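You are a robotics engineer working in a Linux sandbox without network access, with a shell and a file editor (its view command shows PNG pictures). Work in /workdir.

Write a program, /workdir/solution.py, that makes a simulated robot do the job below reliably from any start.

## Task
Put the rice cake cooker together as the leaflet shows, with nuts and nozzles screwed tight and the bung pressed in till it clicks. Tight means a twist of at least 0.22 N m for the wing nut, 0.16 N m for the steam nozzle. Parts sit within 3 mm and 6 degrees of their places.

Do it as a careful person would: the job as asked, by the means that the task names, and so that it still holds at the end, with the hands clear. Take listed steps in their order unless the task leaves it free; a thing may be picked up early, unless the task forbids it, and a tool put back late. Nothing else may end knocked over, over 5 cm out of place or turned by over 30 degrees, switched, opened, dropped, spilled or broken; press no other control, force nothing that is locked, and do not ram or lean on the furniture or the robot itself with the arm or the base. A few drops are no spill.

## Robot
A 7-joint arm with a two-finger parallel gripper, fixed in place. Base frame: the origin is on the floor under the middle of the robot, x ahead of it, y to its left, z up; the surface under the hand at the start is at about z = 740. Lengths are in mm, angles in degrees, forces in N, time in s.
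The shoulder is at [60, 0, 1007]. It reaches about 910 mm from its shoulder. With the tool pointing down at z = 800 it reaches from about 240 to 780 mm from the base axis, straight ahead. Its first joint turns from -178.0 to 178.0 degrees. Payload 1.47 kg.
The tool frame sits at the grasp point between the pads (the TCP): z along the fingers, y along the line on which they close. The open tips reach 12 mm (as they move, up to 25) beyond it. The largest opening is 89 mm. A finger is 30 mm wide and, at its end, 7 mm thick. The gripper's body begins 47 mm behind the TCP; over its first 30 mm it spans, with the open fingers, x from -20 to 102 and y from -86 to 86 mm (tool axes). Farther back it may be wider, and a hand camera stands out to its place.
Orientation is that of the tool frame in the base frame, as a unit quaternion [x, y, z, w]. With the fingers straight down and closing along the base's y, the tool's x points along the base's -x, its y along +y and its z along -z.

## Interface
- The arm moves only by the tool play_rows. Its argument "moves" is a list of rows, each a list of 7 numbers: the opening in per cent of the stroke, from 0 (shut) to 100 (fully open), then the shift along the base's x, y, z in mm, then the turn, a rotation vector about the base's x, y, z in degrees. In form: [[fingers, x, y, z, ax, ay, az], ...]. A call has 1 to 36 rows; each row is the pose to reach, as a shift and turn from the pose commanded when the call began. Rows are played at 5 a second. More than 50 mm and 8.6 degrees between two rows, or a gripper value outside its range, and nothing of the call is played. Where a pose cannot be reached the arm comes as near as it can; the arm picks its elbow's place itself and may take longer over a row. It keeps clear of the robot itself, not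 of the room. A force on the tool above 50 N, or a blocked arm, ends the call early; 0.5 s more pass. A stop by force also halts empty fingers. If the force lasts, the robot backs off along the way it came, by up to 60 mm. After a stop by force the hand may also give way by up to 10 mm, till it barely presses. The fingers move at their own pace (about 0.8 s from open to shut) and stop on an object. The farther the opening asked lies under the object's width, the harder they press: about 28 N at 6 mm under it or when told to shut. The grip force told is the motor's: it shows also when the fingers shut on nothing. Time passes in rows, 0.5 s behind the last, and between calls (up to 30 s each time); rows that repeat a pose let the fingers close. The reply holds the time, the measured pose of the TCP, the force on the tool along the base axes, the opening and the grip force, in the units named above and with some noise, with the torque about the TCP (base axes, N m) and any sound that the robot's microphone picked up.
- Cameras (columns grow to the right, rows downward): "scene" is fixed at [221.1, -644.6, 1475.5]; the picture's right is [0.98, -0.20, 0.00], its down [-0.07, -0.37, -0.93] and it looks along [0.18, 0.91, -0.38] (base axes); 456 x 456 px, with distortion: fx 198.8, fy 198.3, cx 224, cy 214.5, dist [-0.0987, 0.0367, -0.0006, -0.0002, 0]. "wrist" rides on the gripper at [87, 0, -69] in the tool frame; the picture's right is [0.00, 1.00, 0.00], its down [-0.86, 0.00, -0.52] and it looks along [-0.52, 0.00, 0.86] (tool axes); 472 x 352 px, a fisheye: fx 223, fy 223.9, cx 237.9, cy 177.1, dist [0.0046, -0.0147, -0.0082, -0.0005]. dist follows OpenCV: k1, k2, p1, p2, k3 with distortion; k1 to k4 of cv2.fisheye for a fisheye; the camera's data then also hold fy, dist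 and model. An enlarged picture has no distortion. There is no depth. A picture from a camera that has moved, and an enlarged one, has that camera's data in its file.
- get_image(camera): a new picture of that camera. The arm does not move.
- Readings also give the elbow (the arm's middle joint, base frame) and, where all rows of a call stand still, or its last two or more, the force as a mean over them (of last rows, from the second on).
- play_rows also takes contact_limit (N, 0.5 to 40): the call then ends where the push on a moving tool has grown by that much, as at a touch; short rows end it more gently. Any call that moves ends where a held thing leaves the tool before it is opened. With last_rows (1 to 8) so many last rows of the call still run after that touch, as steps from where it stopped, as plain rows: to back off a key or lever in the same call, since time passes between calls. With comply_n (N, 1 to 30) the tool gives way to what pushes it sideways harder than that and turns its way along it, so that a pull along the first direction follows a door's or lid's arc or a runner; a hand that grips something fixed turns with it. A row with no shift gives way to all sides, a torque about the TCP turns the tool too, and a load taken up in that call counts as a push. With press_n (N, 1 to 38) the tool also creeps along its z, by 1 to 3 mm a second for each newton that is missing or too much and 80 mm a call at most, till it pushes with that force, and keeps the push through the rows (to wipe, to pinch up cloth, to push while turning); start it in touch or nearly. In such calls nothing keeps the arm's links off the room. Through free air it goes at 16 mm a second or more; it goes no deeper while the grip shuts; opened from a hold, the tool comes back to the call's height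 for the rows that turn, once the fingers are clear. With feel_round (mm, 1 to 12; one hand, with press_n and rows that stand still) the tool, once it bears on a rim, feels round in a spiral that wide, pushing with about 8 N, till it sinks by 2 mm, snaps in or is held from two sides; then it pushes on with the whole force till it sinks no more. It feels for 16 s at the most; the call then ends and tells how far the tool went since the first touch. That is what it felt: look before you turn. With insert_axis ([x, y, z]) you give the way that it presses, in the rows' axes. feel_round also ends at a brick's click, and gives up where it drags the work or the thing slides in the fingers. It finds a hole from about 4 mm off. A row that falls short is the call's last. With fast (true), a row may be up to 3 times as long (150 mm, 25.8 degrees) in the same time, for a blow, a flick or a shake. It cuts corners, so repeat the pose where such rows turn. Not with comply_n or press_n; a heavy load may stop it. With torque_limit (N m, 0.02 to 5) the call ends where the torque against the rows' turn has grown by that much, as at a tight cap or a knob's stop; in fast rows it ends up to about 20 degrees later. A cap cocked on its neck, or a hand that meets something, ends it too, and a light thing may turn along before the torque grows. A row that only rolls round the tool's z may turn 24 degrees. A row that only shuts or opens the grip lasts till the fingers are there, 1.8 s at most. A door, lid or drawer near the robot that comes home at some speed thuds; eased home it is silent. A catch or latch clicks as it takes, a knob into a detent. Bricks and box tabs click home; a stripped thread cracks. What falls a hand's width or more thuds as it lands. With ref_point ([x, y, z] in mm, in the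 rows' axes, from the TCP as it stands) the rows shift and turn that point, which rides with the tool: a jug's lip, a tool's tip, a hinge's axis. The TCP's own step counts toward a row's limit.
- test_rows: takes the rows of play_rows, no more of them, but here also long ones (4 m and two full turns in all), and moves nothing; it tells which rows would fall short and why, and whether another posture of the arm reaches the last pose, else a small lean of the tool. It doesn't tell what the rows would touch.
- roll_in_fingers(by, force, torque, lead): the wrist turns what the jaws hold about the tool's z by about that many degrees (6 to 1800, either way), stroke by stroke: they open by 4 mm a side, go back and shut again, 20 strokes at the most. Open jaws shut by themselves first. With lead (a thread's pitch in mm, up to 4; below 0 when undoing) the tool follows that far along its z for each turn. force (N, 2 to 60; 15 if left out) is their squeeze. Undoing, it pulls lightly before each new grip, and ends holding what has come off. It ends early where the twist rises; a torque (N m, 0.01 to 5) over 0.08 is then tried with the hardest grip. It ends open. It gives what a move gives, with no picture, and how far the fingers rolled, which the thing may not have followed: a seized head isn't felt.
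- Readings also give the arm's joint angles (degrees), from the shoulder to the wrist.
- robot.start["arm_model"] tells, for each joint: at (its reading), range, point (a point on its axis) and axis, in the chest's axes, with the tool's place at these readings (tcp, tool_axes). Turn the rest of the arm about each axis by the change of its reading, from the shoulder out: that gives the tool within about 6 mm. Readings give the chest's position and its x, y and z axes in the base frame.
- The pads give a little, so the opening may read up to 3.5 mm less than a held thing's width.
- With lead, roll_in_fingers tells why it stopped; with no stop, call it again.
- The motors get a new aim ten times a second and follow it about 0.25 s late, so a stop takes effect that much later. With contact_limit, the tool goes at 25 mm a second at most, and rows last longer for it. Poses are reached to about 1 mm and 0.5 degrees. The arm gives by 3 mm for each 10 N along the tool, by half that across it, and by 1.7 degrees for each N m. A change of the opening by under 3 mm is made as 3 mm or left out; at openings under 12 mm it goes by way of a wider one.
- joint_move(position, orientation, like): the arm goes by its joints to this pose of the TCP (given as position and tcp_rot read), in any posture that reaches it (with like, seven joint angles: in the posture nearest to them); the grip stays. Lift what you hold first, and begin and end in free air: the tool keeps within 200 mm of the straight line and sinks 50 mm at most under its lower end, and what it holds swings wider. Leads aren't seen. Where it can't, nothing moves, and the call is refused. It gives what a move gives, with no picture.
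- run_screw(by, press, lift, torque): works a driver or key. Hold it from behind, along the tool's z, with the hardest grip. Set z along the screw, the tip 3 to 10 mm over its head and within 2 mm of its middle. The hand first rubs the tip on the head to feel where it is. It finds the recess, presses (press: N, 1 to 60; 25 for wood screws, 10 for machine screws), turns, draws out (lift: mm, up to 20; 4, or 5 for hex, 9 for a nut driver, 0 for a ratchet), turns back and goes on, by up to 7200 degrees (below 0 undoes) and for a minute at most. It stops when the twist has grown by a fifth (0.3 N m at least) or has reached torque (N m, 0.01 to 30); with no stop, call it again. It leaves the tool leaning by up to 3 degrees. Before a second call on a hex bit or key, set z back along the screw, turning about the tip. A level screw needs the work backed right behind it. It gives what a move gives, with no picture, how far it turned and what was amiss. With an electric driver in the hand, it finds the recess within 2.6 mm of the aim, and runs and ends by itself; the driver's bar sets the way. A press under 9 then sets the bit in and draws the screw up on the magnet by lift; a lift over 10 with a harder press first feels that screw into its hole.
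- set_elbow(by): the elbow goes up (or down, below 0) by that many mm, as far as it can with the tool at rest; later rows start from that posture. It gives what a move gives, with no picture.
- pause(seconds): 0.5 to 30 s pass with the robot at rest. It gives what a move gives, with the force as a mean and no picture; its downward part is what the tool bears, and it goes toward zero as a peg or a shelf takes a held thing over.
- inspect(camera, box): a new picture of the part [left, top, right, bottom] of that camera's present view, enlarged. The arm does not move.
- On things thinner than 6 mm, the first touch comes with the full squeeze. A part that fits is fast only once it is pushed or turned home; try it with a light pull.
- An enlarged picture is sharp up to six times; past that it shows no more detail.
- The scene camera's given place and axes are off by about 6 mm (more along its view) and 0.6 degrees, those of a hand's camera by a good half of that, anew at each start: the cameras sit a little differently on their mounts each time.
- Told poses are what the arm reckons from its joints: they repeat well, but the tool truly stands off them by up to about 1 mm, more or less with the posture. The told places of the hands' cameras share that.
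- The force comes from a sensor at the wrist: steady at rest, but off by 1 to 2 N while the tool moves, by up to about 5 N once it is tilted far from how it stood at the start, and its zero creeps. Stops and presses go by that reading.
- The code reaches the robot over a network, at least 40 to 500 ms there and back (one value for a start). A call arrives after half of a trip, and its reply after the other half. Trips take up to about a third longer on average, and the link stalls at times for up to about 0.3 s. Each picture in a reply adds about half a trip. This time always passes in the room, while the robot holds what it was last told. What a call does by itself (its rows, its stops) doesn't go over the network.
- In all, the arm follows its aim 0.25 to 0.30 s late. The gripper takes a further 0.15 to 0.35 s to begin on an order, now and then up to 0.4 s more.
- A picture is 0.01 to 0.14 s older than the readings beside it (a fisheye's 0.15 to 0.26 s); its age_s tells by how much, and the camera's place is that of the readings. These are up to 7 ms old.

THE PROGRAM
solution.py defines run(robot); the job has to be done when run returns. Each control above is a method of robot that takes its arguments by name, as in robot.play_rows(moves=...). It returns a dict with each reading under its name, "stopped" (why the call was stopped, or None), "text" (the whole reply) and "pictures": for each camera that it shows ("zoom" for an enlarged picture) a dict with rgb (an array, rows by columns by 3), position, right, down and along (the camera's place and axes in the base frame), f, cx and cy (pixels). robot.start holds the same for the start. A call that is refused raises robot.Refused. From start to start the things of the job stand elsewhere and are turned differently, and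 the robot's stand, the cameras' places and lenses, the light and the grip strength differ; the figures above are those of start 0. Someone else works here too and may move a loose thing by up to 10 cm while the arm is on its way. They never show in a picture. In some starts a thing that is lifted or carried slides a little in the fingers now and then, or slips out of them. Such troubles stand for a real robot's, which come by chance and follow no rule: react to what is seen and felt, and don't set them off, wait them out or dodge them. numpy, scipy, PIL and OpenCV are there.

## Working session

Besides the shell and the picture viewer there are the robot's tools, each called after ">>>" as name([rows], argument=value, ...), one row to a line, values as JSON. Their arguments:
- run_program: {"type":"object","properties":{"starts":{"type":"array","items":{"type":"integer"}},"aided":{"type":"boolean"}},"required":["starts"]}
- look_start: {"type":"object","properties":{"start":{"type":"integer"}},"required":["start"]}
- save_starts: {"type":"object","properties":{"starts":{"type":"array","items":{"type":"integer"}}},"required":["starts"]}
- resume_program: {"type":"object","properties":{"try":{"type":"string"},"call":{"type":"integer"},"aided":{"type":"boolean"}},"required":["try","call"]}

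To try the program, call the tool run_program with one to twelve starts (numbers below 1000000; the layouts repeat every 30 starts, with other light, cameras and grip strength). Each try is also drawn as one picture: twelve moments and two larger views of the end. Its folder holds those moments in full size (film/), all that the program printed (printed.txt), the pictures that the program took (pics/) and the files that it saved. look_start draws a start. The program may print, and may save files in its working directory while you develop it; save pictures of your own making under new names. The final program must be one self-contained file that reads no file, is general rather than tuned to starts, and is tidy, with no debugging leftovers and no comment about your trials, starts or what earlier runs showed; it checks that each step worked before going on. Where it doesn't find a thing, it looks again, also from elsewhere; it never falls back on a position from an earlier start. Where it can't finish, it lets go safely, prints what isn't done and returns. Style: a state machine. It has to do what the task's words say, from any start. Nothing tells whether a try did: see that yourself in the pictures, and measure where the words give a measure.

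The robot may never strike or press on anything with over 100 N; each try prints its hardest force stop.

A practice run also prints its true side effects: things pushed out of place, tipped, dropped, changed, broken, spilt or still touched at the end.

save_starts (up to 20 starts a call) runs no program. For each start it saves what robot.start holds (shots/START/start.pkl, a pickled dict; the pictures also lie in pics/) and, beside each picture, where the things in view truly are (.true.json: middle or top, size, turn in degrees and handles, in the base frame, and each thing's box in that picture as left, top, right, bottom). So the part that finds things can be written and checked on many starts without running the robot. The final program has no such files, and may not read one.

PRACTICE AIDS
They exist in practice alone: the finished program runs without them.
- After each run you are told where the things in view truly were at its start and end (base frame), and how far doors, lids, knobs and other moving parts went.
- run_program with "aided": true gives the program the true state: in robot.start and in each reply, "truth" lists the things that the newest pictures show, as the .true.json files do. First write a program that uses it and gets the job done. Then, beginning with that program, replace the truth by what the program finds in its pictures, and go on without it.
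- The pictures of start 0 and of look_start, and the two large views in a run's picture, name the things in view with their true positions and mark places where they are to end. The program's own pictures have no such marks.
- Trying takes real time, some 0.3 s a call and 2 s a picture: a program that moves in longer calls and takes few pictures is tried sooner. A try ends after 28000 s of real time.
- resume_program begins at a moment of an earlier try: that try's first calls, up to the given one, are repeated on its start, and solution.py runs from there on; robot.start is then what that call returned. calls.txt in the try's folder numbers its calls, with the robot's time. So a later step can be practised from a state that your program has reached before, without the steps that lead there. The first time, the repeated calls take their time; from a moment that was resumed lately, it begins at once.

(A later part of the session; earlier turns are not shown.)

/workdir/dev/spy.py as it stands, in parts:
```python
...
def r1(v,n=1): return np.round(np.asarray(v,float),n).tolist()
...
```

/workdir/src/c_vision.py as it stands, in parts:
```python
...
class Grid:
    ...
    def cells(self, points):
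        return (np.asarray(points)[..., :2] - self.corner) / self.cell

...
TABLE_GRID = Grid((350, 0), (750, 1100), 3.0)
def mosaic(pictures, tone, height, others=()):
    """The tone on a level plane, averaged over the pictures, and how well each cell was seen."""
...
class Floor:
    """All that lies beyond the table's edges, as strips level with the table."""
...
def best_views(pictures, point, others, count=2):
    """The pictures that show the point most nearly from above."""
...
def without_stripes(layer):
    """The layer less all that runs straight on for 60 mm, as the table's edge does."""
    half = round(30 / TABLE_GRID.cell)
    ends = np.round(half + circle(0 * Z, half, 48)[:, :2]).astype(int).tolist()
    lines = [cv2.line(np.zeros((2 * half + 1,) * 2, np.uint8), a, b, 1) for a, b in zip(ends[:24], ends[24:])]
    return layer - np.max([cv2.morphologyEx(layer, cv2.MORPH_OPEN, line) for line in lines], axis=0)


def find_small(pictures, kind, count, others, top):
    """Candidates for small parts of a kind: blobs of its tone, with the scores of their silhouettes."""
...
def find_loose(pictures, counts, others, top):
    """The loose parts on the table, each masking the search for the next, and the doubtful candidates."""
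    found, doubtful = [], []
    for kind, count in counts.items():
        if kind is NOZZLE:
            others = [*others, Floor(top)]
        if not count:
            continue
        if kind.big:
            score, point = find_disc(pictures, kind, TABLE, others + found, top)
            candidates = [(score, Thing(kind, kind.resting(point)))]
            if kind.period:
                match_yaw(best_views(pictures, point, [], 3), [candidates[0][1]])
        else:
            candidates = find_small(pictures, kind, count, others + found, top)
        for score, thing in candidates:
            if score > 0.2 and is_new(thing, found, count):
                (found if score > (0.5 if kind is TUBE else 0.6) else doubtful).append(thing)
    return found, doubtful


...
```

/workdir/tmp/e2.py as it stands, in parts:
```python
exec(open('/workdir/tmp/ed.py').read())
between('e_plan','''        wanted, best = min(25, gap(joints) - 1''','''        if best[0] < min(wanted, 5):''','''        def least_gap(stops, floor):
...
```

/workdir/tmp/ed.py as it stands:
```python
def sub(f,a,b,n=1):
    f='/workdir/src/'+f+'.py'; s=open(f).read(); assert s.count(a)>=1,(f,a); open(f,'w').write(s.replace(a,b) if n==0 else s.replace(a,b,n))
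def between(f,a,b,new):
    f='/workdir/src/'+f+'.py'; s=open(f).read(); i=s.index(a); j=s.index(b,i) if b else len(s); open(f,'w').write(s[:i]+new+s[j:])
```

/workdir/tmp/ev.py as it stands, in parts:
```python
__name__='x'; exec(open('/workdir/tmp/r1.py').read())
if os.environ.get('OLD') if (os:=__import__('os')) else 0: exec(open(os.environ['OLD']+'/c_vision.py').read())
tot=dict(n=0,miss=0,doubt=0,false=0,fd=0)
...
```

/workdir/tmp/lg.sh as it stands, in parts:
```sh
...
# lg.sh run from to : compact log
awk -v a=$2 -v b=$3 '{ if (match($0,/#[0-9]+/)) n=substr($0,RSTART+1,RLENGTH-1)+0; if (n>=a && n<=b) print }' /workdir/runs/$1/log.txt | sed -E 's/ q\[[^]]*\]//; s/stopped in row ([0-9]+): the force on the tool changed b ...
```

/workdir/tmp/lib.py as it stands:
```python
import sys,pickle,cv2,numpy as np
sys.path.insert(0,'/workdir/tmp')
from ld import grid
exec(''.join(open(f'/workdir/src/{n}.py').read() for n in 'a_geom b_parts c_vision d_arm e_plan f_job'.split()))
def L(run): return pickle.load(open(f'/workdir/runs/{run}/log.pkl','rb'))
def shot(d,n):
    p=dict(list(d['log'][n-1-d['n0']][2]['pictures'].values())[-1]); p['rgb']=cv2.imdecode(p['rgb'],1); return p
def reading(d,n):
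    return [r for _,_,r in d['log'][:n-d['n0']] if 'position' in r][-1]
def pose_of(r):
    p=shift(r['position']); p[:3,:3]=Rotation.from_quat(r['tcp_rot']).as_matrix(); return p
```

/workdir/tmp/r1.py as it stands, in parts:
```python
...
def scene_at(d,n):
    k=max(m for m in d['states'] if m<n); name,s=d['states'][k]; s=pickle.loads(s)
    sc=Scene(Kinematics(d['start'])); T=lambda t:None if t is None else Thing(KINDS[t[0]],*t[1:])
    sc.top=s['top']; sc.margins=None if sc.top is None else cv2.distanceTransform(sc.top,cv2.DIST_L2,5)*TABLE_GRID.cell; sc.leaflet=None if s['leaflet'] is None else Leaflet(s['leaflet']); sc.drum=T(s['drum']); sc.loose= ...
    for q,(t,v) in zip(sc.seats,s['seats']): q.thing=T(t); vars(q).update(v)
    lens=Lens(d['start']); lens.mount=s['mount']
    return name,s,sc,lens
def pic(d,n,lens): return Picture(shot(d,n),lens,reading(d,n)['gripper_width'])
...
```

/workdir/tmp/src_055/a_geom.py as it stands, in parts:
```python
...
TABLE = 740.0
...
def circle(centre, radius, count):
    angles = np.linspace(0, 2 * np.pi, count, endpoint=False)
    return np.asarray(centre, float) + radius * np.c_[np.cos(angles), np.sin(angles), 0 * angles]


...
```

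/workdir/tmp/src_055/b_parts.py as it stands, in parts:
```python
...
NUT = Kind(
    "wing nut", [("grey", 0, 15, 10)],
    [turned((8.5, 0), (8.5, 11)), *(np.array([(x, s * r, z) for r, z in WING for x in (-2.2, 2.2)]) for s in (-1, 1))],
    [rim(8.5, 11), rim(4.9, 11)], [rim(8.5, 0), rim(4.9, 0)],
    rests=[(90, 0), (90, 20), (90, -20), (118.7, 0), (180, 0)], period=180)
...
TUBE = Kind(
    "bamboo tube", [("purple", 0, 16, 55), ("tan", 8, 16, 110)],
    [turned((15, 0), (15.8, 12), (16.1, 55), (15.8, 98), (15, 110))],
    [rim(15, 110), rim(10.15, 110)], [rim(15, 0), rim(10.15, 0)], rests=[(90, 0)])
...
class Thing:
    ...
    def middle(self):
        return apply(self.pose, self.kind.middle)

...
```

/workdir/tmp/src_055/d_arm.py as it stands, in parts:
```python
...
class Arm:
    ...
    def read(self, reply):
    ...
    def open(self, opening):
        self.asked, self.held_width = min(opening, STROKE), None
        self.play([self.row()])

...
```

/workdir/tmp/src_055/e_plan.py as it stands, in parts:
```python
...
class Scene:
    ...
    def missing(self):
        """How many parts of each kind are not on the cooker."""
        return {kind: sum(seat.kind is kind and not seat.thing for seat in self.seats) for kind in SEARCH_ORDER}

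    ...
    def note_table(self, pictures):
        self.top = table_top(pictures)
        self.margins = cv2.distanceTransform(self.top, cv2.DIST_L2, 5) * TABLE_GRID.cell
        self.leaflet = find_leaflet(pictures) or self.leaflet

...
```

```bash
cd /workdir; cat > tmp/e.py <<'E'
exec(open('/workdir/tmp/ed.py').read())
sub('c_vision','''                (found if score > (0.5 if kind is TUBE else 0.6) else doubtful).append(thing)''','''                at_edge = kind is NUT and not all(top[row, column] for column, row in TABLE_GRID.cells(circle(thing.middle, 20, 8)).astype(int))
                (found if score > (0.5 if kind is TUBE else 0.6) and not at_edge else doubtful).append(thing)''')
E
python3 tmp/e.py; grep -E 'LOOSE|pick seat wing|push_cooker' runs/055_start168/log.txt | sed -E 's/(tube|zzle|bung)\[[^]]*\]t[0-9]+ //g; s/\.0([],])/\1/g' | cut -c1-150 | head -12; cat > tmp/m1.py <<'E'
__name__='x'; exec(open('/workdir/tmp/r1.py').read())
d=L('055_start168'); c=221
text=open('/workdir/runs/055_start168/log.txt').read()
a=max(int(x) for x in re.findall(r'== #(\d+) \S+ survey',text) if int(x)<c); b=min(int(x) for x in re.findall(r'== #(\d+) \S+ find_cooker',text) if int(x)>a)
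name,s,sc,lens=scene_at(d,c+1)
ns=[n for n,(nm,kw,r) in enumerate(d['log'],1+d['n0']) if nm=='inspect' and a<n<=b]
P=[pic(d,n,lens) for n in ns]; print(ns); sc.note_table(P)
f,dd=find_loose(P,sc.missing(),sc.cooker+sc.card,sc.top)
others=sc.cooker+sc.card+[t for t in f if t.kind is not NUT]+[Floor(sc.top)]
g,w=mosaic(P,'grey',TABLE+10,others); g=without_stripes(g)
wood,_=mosaic(P,'wood',TABLE+10,others)
im=np.dstack([g*255,np.clip(w,0,1)*80+g*175,wood*200]).clip(0,255).astype(np.uint8)
cv2.circle(im,tuple(np.int32(TABLE_GRID.cells([270,10]))),9,(0,255,0),1)
A=cv2.resize(im[266:466,170:370],(432,432))
print([(round(s,2),t.middle.round()) for s,t in find_small(P,NUT,2,others,sc.top)])
ims=[cv2.resize(p.rgb[...,::-1],(432,432),interpolation=cv2.INTER_AREA) for p in best_views(P,np.array([270,10,750]),[],2)]
cv2.imwrite('tmp/a.png',np.hstack([A]+ims))
E
python3 tmp/m1.py
```

```text
    LOOSE #49 ring[356, -195]t0 late[572, -216]t0 lid[566, 372]t0  nut[271, 10]t90  nut[266, 101]t90 | doubt tube[357, 356] tube[603, -346]
== #132 t211.8 push_cooker seat wing nut by [22, -27, 0]
    LOOSE #178  nut[271, 10]t90  nut[266, 101]t90 | doubt
== #178 t280.9 push_cooker seat wing nut by [12, -33, -0]
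    LOOSE #221 | doubt tube[355, 353] tube[603, -345]  nut[272, 114]
    LOOSE #268  nut[271, 10]t90  nut[266, 100]t90 | doubt
== #268 t435.5 pick seat wing nut wing nut tilt 90 at [266, 100, 748] r229 lean 0 to [514, 262, 740]
== #287 t487.1 pick seat wing nut wing nut tilt 0 at [514, 262, 751] r525 lean 0 seat
== #335 t604.6 pick seat wing nut wing nut tilt 90 at [271, 10, 748] r211 lean 36 to [495, 283, 748]
== #353 t637.1 pick seat wing nut wing nut tilt 90 at [504, 289, 748] r530 lean 0 to [500, 286, 740]
== #371 t666.2 pick seat wing nut wing nut tilt 0 at [500, 286, 751] r525 lean 0 seat
== #377 t672.8 pick seat wing nut wing nut tilt 0 at [498, 285, 751] r522 lean 0 seat
[188, 191, 194, 197, 201, 204, 207]
[(0.3, array([272., 114., 751.])), (0.19, array([440., 334., 751.])), (0.08, array([365., 439., 751.])), (0.06, array([242., 636., 751.])), (0.05, array([229., 528., 747.]))]
```

View /workdir/tmp/a.png

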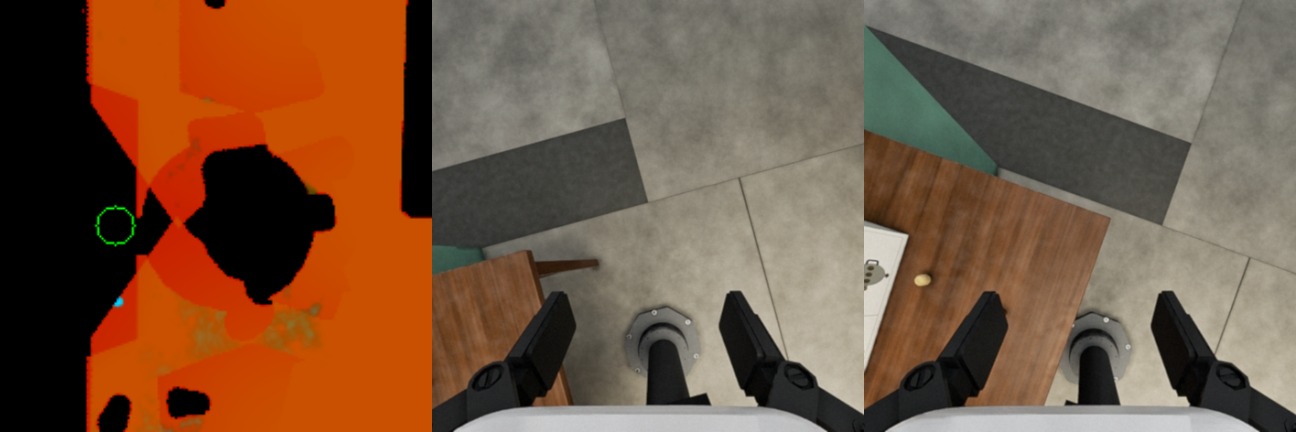

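```bash
cd /workdir; ls; wc -l src/*; cat dev/build.sh; cat src/a_geom.py src/b_parts.py
```

```text
__pycache__
data
dev
pics
runs
shots
solution.py
src
start0
tmp
   161 src/a_geom.py
   197 src/b_parts.py
   576 src/c_vision.py
   158 src/d_arm.py
   480 src/e_plan.py
   625 src/f_job.py
  2197 total
#!/bin/bash
# build.sh final | build.sh 'STOP expr' 'RESUME expr'
cd /workdir
cat src/a_geom.py src/b_parts.py src/c_vision.py src/d_arm.py src/e_plan.py src/f_job.py > solution.py
[ "$1" = final ] && exit
names=$(python3 - <<'P'
import re
s=open('/workdir/src/f_job.py').read().split('# ---- states',1)[1]
print(re.findall(r'    def (\w+)\(self\):',s))
P
)
printf '\nSTATE_NAMES=%s\nSTOP=lambda job,name: %s\nRESUME=%s\n' "$names" "${1:-False}" "${2:-None}" >> solution.py
cat dev/spy.py >> solution.py
[ -n "$3" ] && cat "$3" >> solution.py
python3 -m py_compile solution.py
"""Puts the rice cake cooker together: plate, ring, lid, wing nuts, nozzles, bung, tubes.

Lengths are in mm and angles in degrees. A pose is a 4 x 4 matrix in the base frame.
"""
import contextlib
import functools
import itertools
import operator

import cv2
import numpy as np
from scipy.optimize import least_squares
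from scipy.spatial.transform import Rotation

TABLE = 740.0
SHOULDER = np.array([60.0, 0.0, 1007.0])
WIDEST_AZIMUTH = 105  # Farther round, the arm meets the robot's mast.
FARTHEST_LEAN_BACK = -40  # Farther back, the upper arm meets the robot's body.
LEVERS = np.array([700, 700, 500, 600, 350, 350, 130])  # About how far each joint is from the hand's outermost point.
X, Y, Z = np.eye(3)
first = operator.itemgetter(0)


class Trouble(Exception):
    """A step did not go as planned."""


# ---------------------------------------------------------------- geometry

def unit(v):
    v = np.asarray(v, float)
    return v / max(np.linalg.norm(v), 1e-9)


def wrap(angle, period=360):
    return (angle + period / 2) % period - period / 2


def heading(angle):
    return np.array([np.cos(np.radians(angle)), np.sin(np.radians(angle)), 0.0])


def bearing(v):
    return float(np.degrees(np.arctan2(v[1], v[0])))


def polar(azimuth, radius, z):
    """A point given round the shoulder's axis."""
    return heading(azimuth) * radius + [SHOULDER[0], SHOULDER[1], z]


def azimuth_of(point):
    return bearing(point - SHOULDER)


def flat(v):
    return float(np.hypot(v[0], v[1]))


def shift(v):
    pose = np.eye(4)
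    pose[:3, 3] = v
    return pose


def turn(axis, angle=1.0):
    """The pose turned by angle times the length of axis."""
    pose = np.eye(4)
    pose[:3, :3] = cv2.Rodrigues(np.radians(angle) * np.asarray(axis, float))[0]
    return pose


def turn_about(point, axis, angle=1.0):
    return shift(point) @ turn(axis, angle) @ shift(-np.asarray(point, float))


def inverse(pose):
    return np.linalg.inv(pose)


def apply(pose, points):
    return np.asarray(points, float) @ pose[:3, :3].T + pose[:3, 3]


def place_of(pose):
    return pose[:3, 3].copy()


def rotation_between(a, b):
    """The rotation vector, in base axes, that takes pose a to pose b."""
    return Rotation.from_matrix(b[:3, :3] @ a[:3, :3].T).as_rotvec(degrees=True)


def alike(a, b, distance, angle):
    return np.linalg.norm(a[:3, 3] - b[:3, 3]) < distance and np.linalg.norm(rotation_between(a, b)) < angle


def angle_between(u, v):
    return float(np.degrees(np.arccos(np.clip(unit(u) @ unit(v), -1, 1))))


def tool_pose(point, camera_side, lean=0.0, toward=0.0):
    """Fingers down at point, camera on that side, then leant so that the tips point toward a bearing."""
    return shift(point) @ turn(heading(toward - 90), lean) @ turn(Z, camera_side) @ turn(X, 180)


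def circle(centre, radius, count):
    angles = np.linspace(0, 2 * np.pi, count, endpoint=False)
    return np.asarray(centre, float) + radius * np.c_[np.cos(angles), np.sin(angles), 0 * angles]


class Kinematics:
    """The arm as seven joint axes, from the model that the robot tells."""

    def __init__(self, start):
        model, chest = start["arm_model"], np.array(start["chest position"], float)
        self.rest = np.array(model["at"], float)
        self.limits = np.array(model["range"], float) + np.outer([4, 4, 4, 0, 4, 4, 4], [1, -1])
        self.limits[0] = -WIDEST_AZIMUTH - 3, WIDEST_AZIMUTH + 3
        self.limits[1, 0] = FARTHEST_LEAN_BACK
        self.points = np.array(model["point"], float) + chest
        self.axes = np.array([unit(axis) for axis in model["axis"]])
        self.tool = shift(np.array(model["tcp"]) + chest)
        self.tool[:3, :3] = Rotation.from_matrix(np.array(model["tool_axes"]).T).as_matrix()

    def forward(self, joints):
        """The tool's pose, and a point and the direction of each joint axis."""
        rotation, offset, points, axes = np.eye(3), np.zeros(3), [], []
        for point, axis, angle in zip(self.points, self.axes, np.radians(joints - self.rest)):
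            points.append(rotation @ point + offset)
            axes.append(rotation @ axis)
            rotation = rotation @ cv2.Rodrigues(axis * angle)[0]
            offset = points[-1] - rotation @ point
        pose = shift(offset)
        pose[:3, :3] = rotation
        return pose @ self.tool, np.array(points), np.array(axes)

    def solve(self, goal, seed=None):
        """Joint angles for the goal, with the elbow up and every joint in its range, or None."""
        if np.linalg.norm(apply(goal, [0, 0, -247]) - SHOULDER) > 730:
            return None
        joints = np.array([azimuth_of(place_of(goal)), 10, 0, 70, 0, 60, 0] if seed is None else seed, float)
        if seed is None:
            joints[6] = rotation_between(self.forward(joints)[0], goal) @ -Z
        for step in range(40):
            pose, points, axes = self.forward(joints)
            error = np.r_[(goal[:3, 3] - pose[:3, 3]) / 300, cv2.Rodrigues(goal[:3, :3] @ pose[:3, :3].T)[0].ravel()]
            swing = -np.radians(joints[2]) * 0.7 * (seed is None and step < 20)
            if np.linalg.norm(error) < 5e-4 and abs(swing) < 0.01:
                return joints if ((joints > self.limits[:, 0]) & (joints < self.limits[:, 1])).all() else None
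            jacobian = np.vstack([np.cross(axes, pose[:3, 3] - points).T / 300, axes.T])
            back = jacobian.T @ np.linalg.inv(jacobian @ jacobian.T + 1e-4 * np.eye(6))
            change = back @ error + (np.eye(7) - back @ jacobian)[:, 2] * swing
            joints = joints + np.degrees(change) * min(1, 0.5 / np.abs(change).max())
            joints[[4, 6]] = wrap(joints[[4, 6]])
        return None

    def solve_safely(self, goal, seed=None):
        """The same, but None also where the goal is within 4 mm of the edge of the arm's reach."""
        wrist = (apply(goal, [0, 0, -247]) - SHOULDER) * (1, 1, 0)
        return self.solve(shift(unit(wrist) * np.copysign(4, flat(wrist) - 400)) @ goal, seed)


# ---------------------------------------------------------------- the parts and the hand

def turned(*profile, at=(0, 0)):
    """Points of a convex solid of revolution, from (radius, height) pairs."""
    return np.vstack([circle([*at, z], r, 36 if r > 30 else 20) for r, z in profile])


def block(xs, ys, zs, step=1000):
    """Points on the faces of a box."""
    grids = [np.linspace(min(a), max(a), int(np.ceil(np.ptp(a) / step)) + 1) for a in (xs, ys, zs)]
    points = np.stack(np.meshgrid(*grids), -1).reshape(-1, 3)
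    return points[((points == points.min(0)) | (points == points.max(0))).any(1)]


def rim(radius, z, at=(0, 0)):
    """A round edge, as rows of a point and a tangent."""
    spokes = circle([0, 0, 0], 1, int(12 + radius))
    return np.c_[spokes * radius + [*at, z], np.cross(Z, spokes)]


def ridge(a, b, count):
    """A straight edge, as rows of a point and a tangent."""
    a, b = np.array(a, float), np.array(b, float)
    return np.c_[a + (np.arange(count)[:, None] + 0.5) / count * (b - a), np.tile(unit(b - a), (count, 1))]


def ears(half_width, reach, z):
    return [edge for s in (-1, 1) for edge in (
        ridge([-half_width + 2, s * reach, z], [half_width - 2, s * reach, z], 6),
        ridge([-half_width, s * 91, z], [-half_width, s * (reach - 2), z], 6),
        ridge([half_width, s * 91, z], [half_width, s * (reach - 2), z], 6))]


class Kind:
    """A part's shape, in a frame with the origin under its middle and z up.

    solids are convex pieces, rims and soles are sharp edges seen from above and below, outlined picks the
    solids whose silhouettes count as edges, toned those that stand out from the table,
    marks are the round patches (tone, inner radius, outer radius, height) that give it away,
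    rests are the other ways it can lie (tilt, roll), period is the turn after which it
    looks the same (0 for a round part), and bore is the radius of a hollow in which the fingers may work.
    """

    def __init__(self, name, marks, solids, rims=(), soles=(), outlined=slice(None), toned=slice(None), rests=(), period=0, bore=0):
        self.name, self.marks, self.solids, self.toned, self.period, self.bore = name, marks, solids, toned, period, bore
        self.rims, self.soles = (np.vstack([np.zeros((0, 6)), *edges]) for edges in (rims, soles))
        self.outlined = solids[outlined]
        self.points = np.vstack(solids)
        self.middle = np.array([0, 0, self.points[:, 2].max() / 2])
        self.radius = np.linalg.norm(self.points - self.middle, axis=1).max()
        self.big, self.rests = self.radius > 60, [(0, 0), *rests]

    def resting(self, point, yaw=0.0, tilt=0.0, roll=0.0):
        """Its pose on the table with its middle over point; if it lies, its top points along yaw."""
        pose = turn(Z, yaw) @ turn(Y, tilt) @ turn(Z, roll) @ shift(-self.middle)
        return shift([point[0], point[1], TABLE - apply(pose, self.points)[:, 2].min()]) @ pose


WING = [(8.3, 3.5), (17, 8), (19.7, 15.7), (17, 22.5), (11.2, 21.3), (7, 11)]
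STUDS = [(0, -100), (0, 100)]
SPIGOTS = [(0, 0), (-50, 0), (50, 0)]
FILLER = (-112, 0)

DRUM = Kind(
    "drum", [("grey", 68, 86, 99)],
    [*(turned((3.8, 107), (3.8, 119), at=at) for at in STUDS), turned((72, 0), (72, 96)), turned((86, 96), (86, 100)),
     *(block((-11, 11), (s * 88, s * 110), (94, 98)) for s in (-1, 1)), turned((14, 55), (14, 99), at=FILLER),
     block((-100, -72), (-8, 8), (55, 75)), *(block((72, 120), (0, s * 32), (60, 85)) for s in (-1, 1))],
    [rim(86, 99.3), rim(68, 103), rim(14, 99, FILLER), rim(8.5, 99, FILLER), *ears(11, 110, 98)],
    outlined=slice(0, 2), period=360, bore=68)
PLATE = Kind(
    "splash plate", [("grey", 15, 65, 32)],
    [turned((9.7, 77), (9.7, 92)), turned((2.8, 32), (2.8, 77)), turned((65, 0), (65, 32))],
    [rim(65, 32)], outlined=slice(0, 2))
RING = Kind(
    "sealing ring", [("red", 70, 85, 8)],
    [turned((85, 0), (85, 8))], [rim(84.6, 8), rim(70.8, 8)], [rim(84.6, 0), rim(70.8, 0)],
    outlined=slice(0, 0))
LID = Kind(
    "lid", [("grey", 0, 86, 4)],
    [*(turned((11, 12), (11, 22.7), at=at) for at in SPIGOTS), *(turned((5.7, 23), (5.7, 30), at=at) for at in SPIGOTS),
     turned((86, 0), (86, 3)), turned((70, 3), (50, 8), (20, 11)),
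     *(block((-13, 13), (s * 86, s * 112), (0, 3)) for s in (-1, 1))],
    [rim(86, 3), *ears(13, 112, 3), *(rim(4.4, 3, at) for at in STUDS), *(rim(2.5, 30, at) for at in SPIGOTS)],
    [rim(86, 0), *ears(13, 112, 0)], outlined=slice(0, 3), period=180)
NUT = Kind(
    "wing nut", [("grey", 0, 15, 10)],
    [turned((8.5, 0), (8.5, 11)), *(np.array([(x, s * r, z) for r, z in WING for x in (-2.2, 2.2)]) for s in (-1, 1))],
    [rim(8.5, 11), rim(4.9, 11)], [rim(8.5, 0), rim(4.9, 0)],
    rests=[(90, 0), (90, 20), (90, -20), (118.7, 0), (180, 0)], period=180)
NOZZLE = Kind(
    "steam nozzle", [("brass", 0, 13, 12)],
    [turned((13, 0), (13, 13.5)), turned((9.5, 13.5), (9.5, 30), (5.7, 40))], rests=[(101.5, 0)])
BUNG = Kind(
    "bung", [("tan", 0, 12, 24)],
    [turned((7.4, 0), (8.5, 4), (8.5, 12)), turned((13, 12), (13, 26), (10.2, 30))],
    [rim(10.2, 30)], [rim(7.4, 0)], toned=slice(1, 2), rests=[(64, 0), (90, 0), (180, 0)])
TUBE = Kind(
    "bamboo tube", [("purple", 0, 16, 55), ("tan", 8, 16, 110)],
    [turned((15, 0), (15.8, 12), (16.1, 55), (15.8, 98), (15, 110))],
    [rim(15, 110), rim(10.15, 110)], [rim(15, 0), rim(10.15, 0)], rests=[(90, 0)])
SEARCH_ORDER = (RING, PLATE, LID, TUBE, NOZZLE, BUNG, NUT)


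class Thing:
    """A part where it is believed to be. One that is askew has fallen onto or against something."""

    def __init__(self, kind, pose, askew=False):
        self.kind, self.pose, self.askew = kind, pose, askew

    @property
    def middle(self):
        return apply(self.pose, self.kind.middle)

    @property
    def tilt(self):
        return angle_between(self.pose[:3, 2], Z)

    @property
    def yaw(self):
        return bearing(self.pose[:3, 1]) - 90

    @property
    def lying(self):
        return not self.kind.big and self.tilt > 45

    @property
    def rolled(self):
        """Whether it lies with one wing down."""
        return self.kind is NUT and abs(self.pose[2, 1]) > 0.15

    def solids(self):
        return [apply(self.pose, solid) for solid in self.kind.solids]

    def posts(self):
        """Upright cylinders round its solids, as rows of x, y, radius, bottom, top, bore."""
        rows = []
        for points in self.solids():
            low, high = points.min(0), points.max(0)
            centre = (low + high)[:2] / 2
            radius = np.linalg.norm(points[:, :2] - centre, axis=1).max()
            rows.append([*centre, radius, low[2], high[2], self.kind.bore if 0 < self.kind.bore < radius else -np.inf])
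        return np.array(rows)


NO_POSTS = np.zeros((0, 6))


class Leaflet(Thing):
    """The card that leans back on the table; its frame has x along the foot and y toward the back."""
    HALF_WIDTH, HEIGHT, LEAN_BACK, DEPTH = 210, 266, 134, 193

    def __init__(self, pose):
        corners = np.array([(s * self.HALF_WIDTH, y, z) for y, z in ((0, 0), (self.LEAN_BACK, self.HEIGHT), (self.DEPTH, 0))
                            for s in (-1, 1)])
        edges = [ridge(corners[a], corners[b], 60) for a, b in ((0, 1), (0, 2), (1, 3))]
        super().__init__(Kind("leaflet", [], [corners], edges, outlined=slice(0, 0)), pose)

    def posts(self):
        return NO_POSTS

    def distances(self, points):
        x, y, z = apply(inverse(self.pose), points).T
        face = (z * self.LEAN_BACK - y * self.HEIGHT) / np.hypot(self.LEAN_BACK, self.HEIGHT)
        return np.max([np.abs(x) - self.HALF_WIDTH, face, z - self.HEIGHT], axis=0)


CAMERA_PLACE = np.array([87.0, 0.0, -69.0])
CAMERA_AXIS = unit([-0.5174, 0.0, 0.8558])
STROKE = 88.8


def finger_reach(opening):
    """How far the tips stand beyond the TCP."""
    return float(np.interp(opening, [0, 20, 40, 60, 75, STROKE], [24.3, 25, 24, 21, 17, 12]))


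def finger_solids(opening):
    tip, inner = finger_reach(opening), opening / 2
    elbow = [np.interp(opening, [0, 24, 40, 60, STROKE], values) for values in ([54, 64, 71, 78, 87], [-36, -40, -45, -51, -65])]
    linkage = [(inner, tip - 38), (inner + 18, tip - 38), (inner + 39, tip - 58), elbow, (52, elbow[1] - 30)]
    linkage = np.array([(x, *point) for a, b in zip(linkage, linkage[1:]) for point in np.linspace(a, b, 4) for x in (-15, 0, 15)])
    return [solid * (1, s, 1) for s in (-1, 1) for solid in (
        block((-15, 15), (inner, inner + 7), (tip - 11, tip), 7.5),
        block((-15, 15), (inner, inner + 14), (tip - 38, tip - 11), 8), linkage)]


BODY_SOLIDS = [block((-25, 25), (-52, 52), (-75, -45), 13), block((-38, 38), (-52, 52), (-150, -75), 15),
               block((-57, -33), (-18, 18), (-118, -78), 12)]
CAMERA_SOLIDS = [block((76, 110), (-15, 15), (-98, -62), 12), block((38, 96), (-12, 12), (-150, -98), 13)]


@functools.lru_cache
def hand_points(opening):
    return np.vstack(finger_solids(opening) + BODY_SOLIDS + CAMERA_SOLIDS)
```

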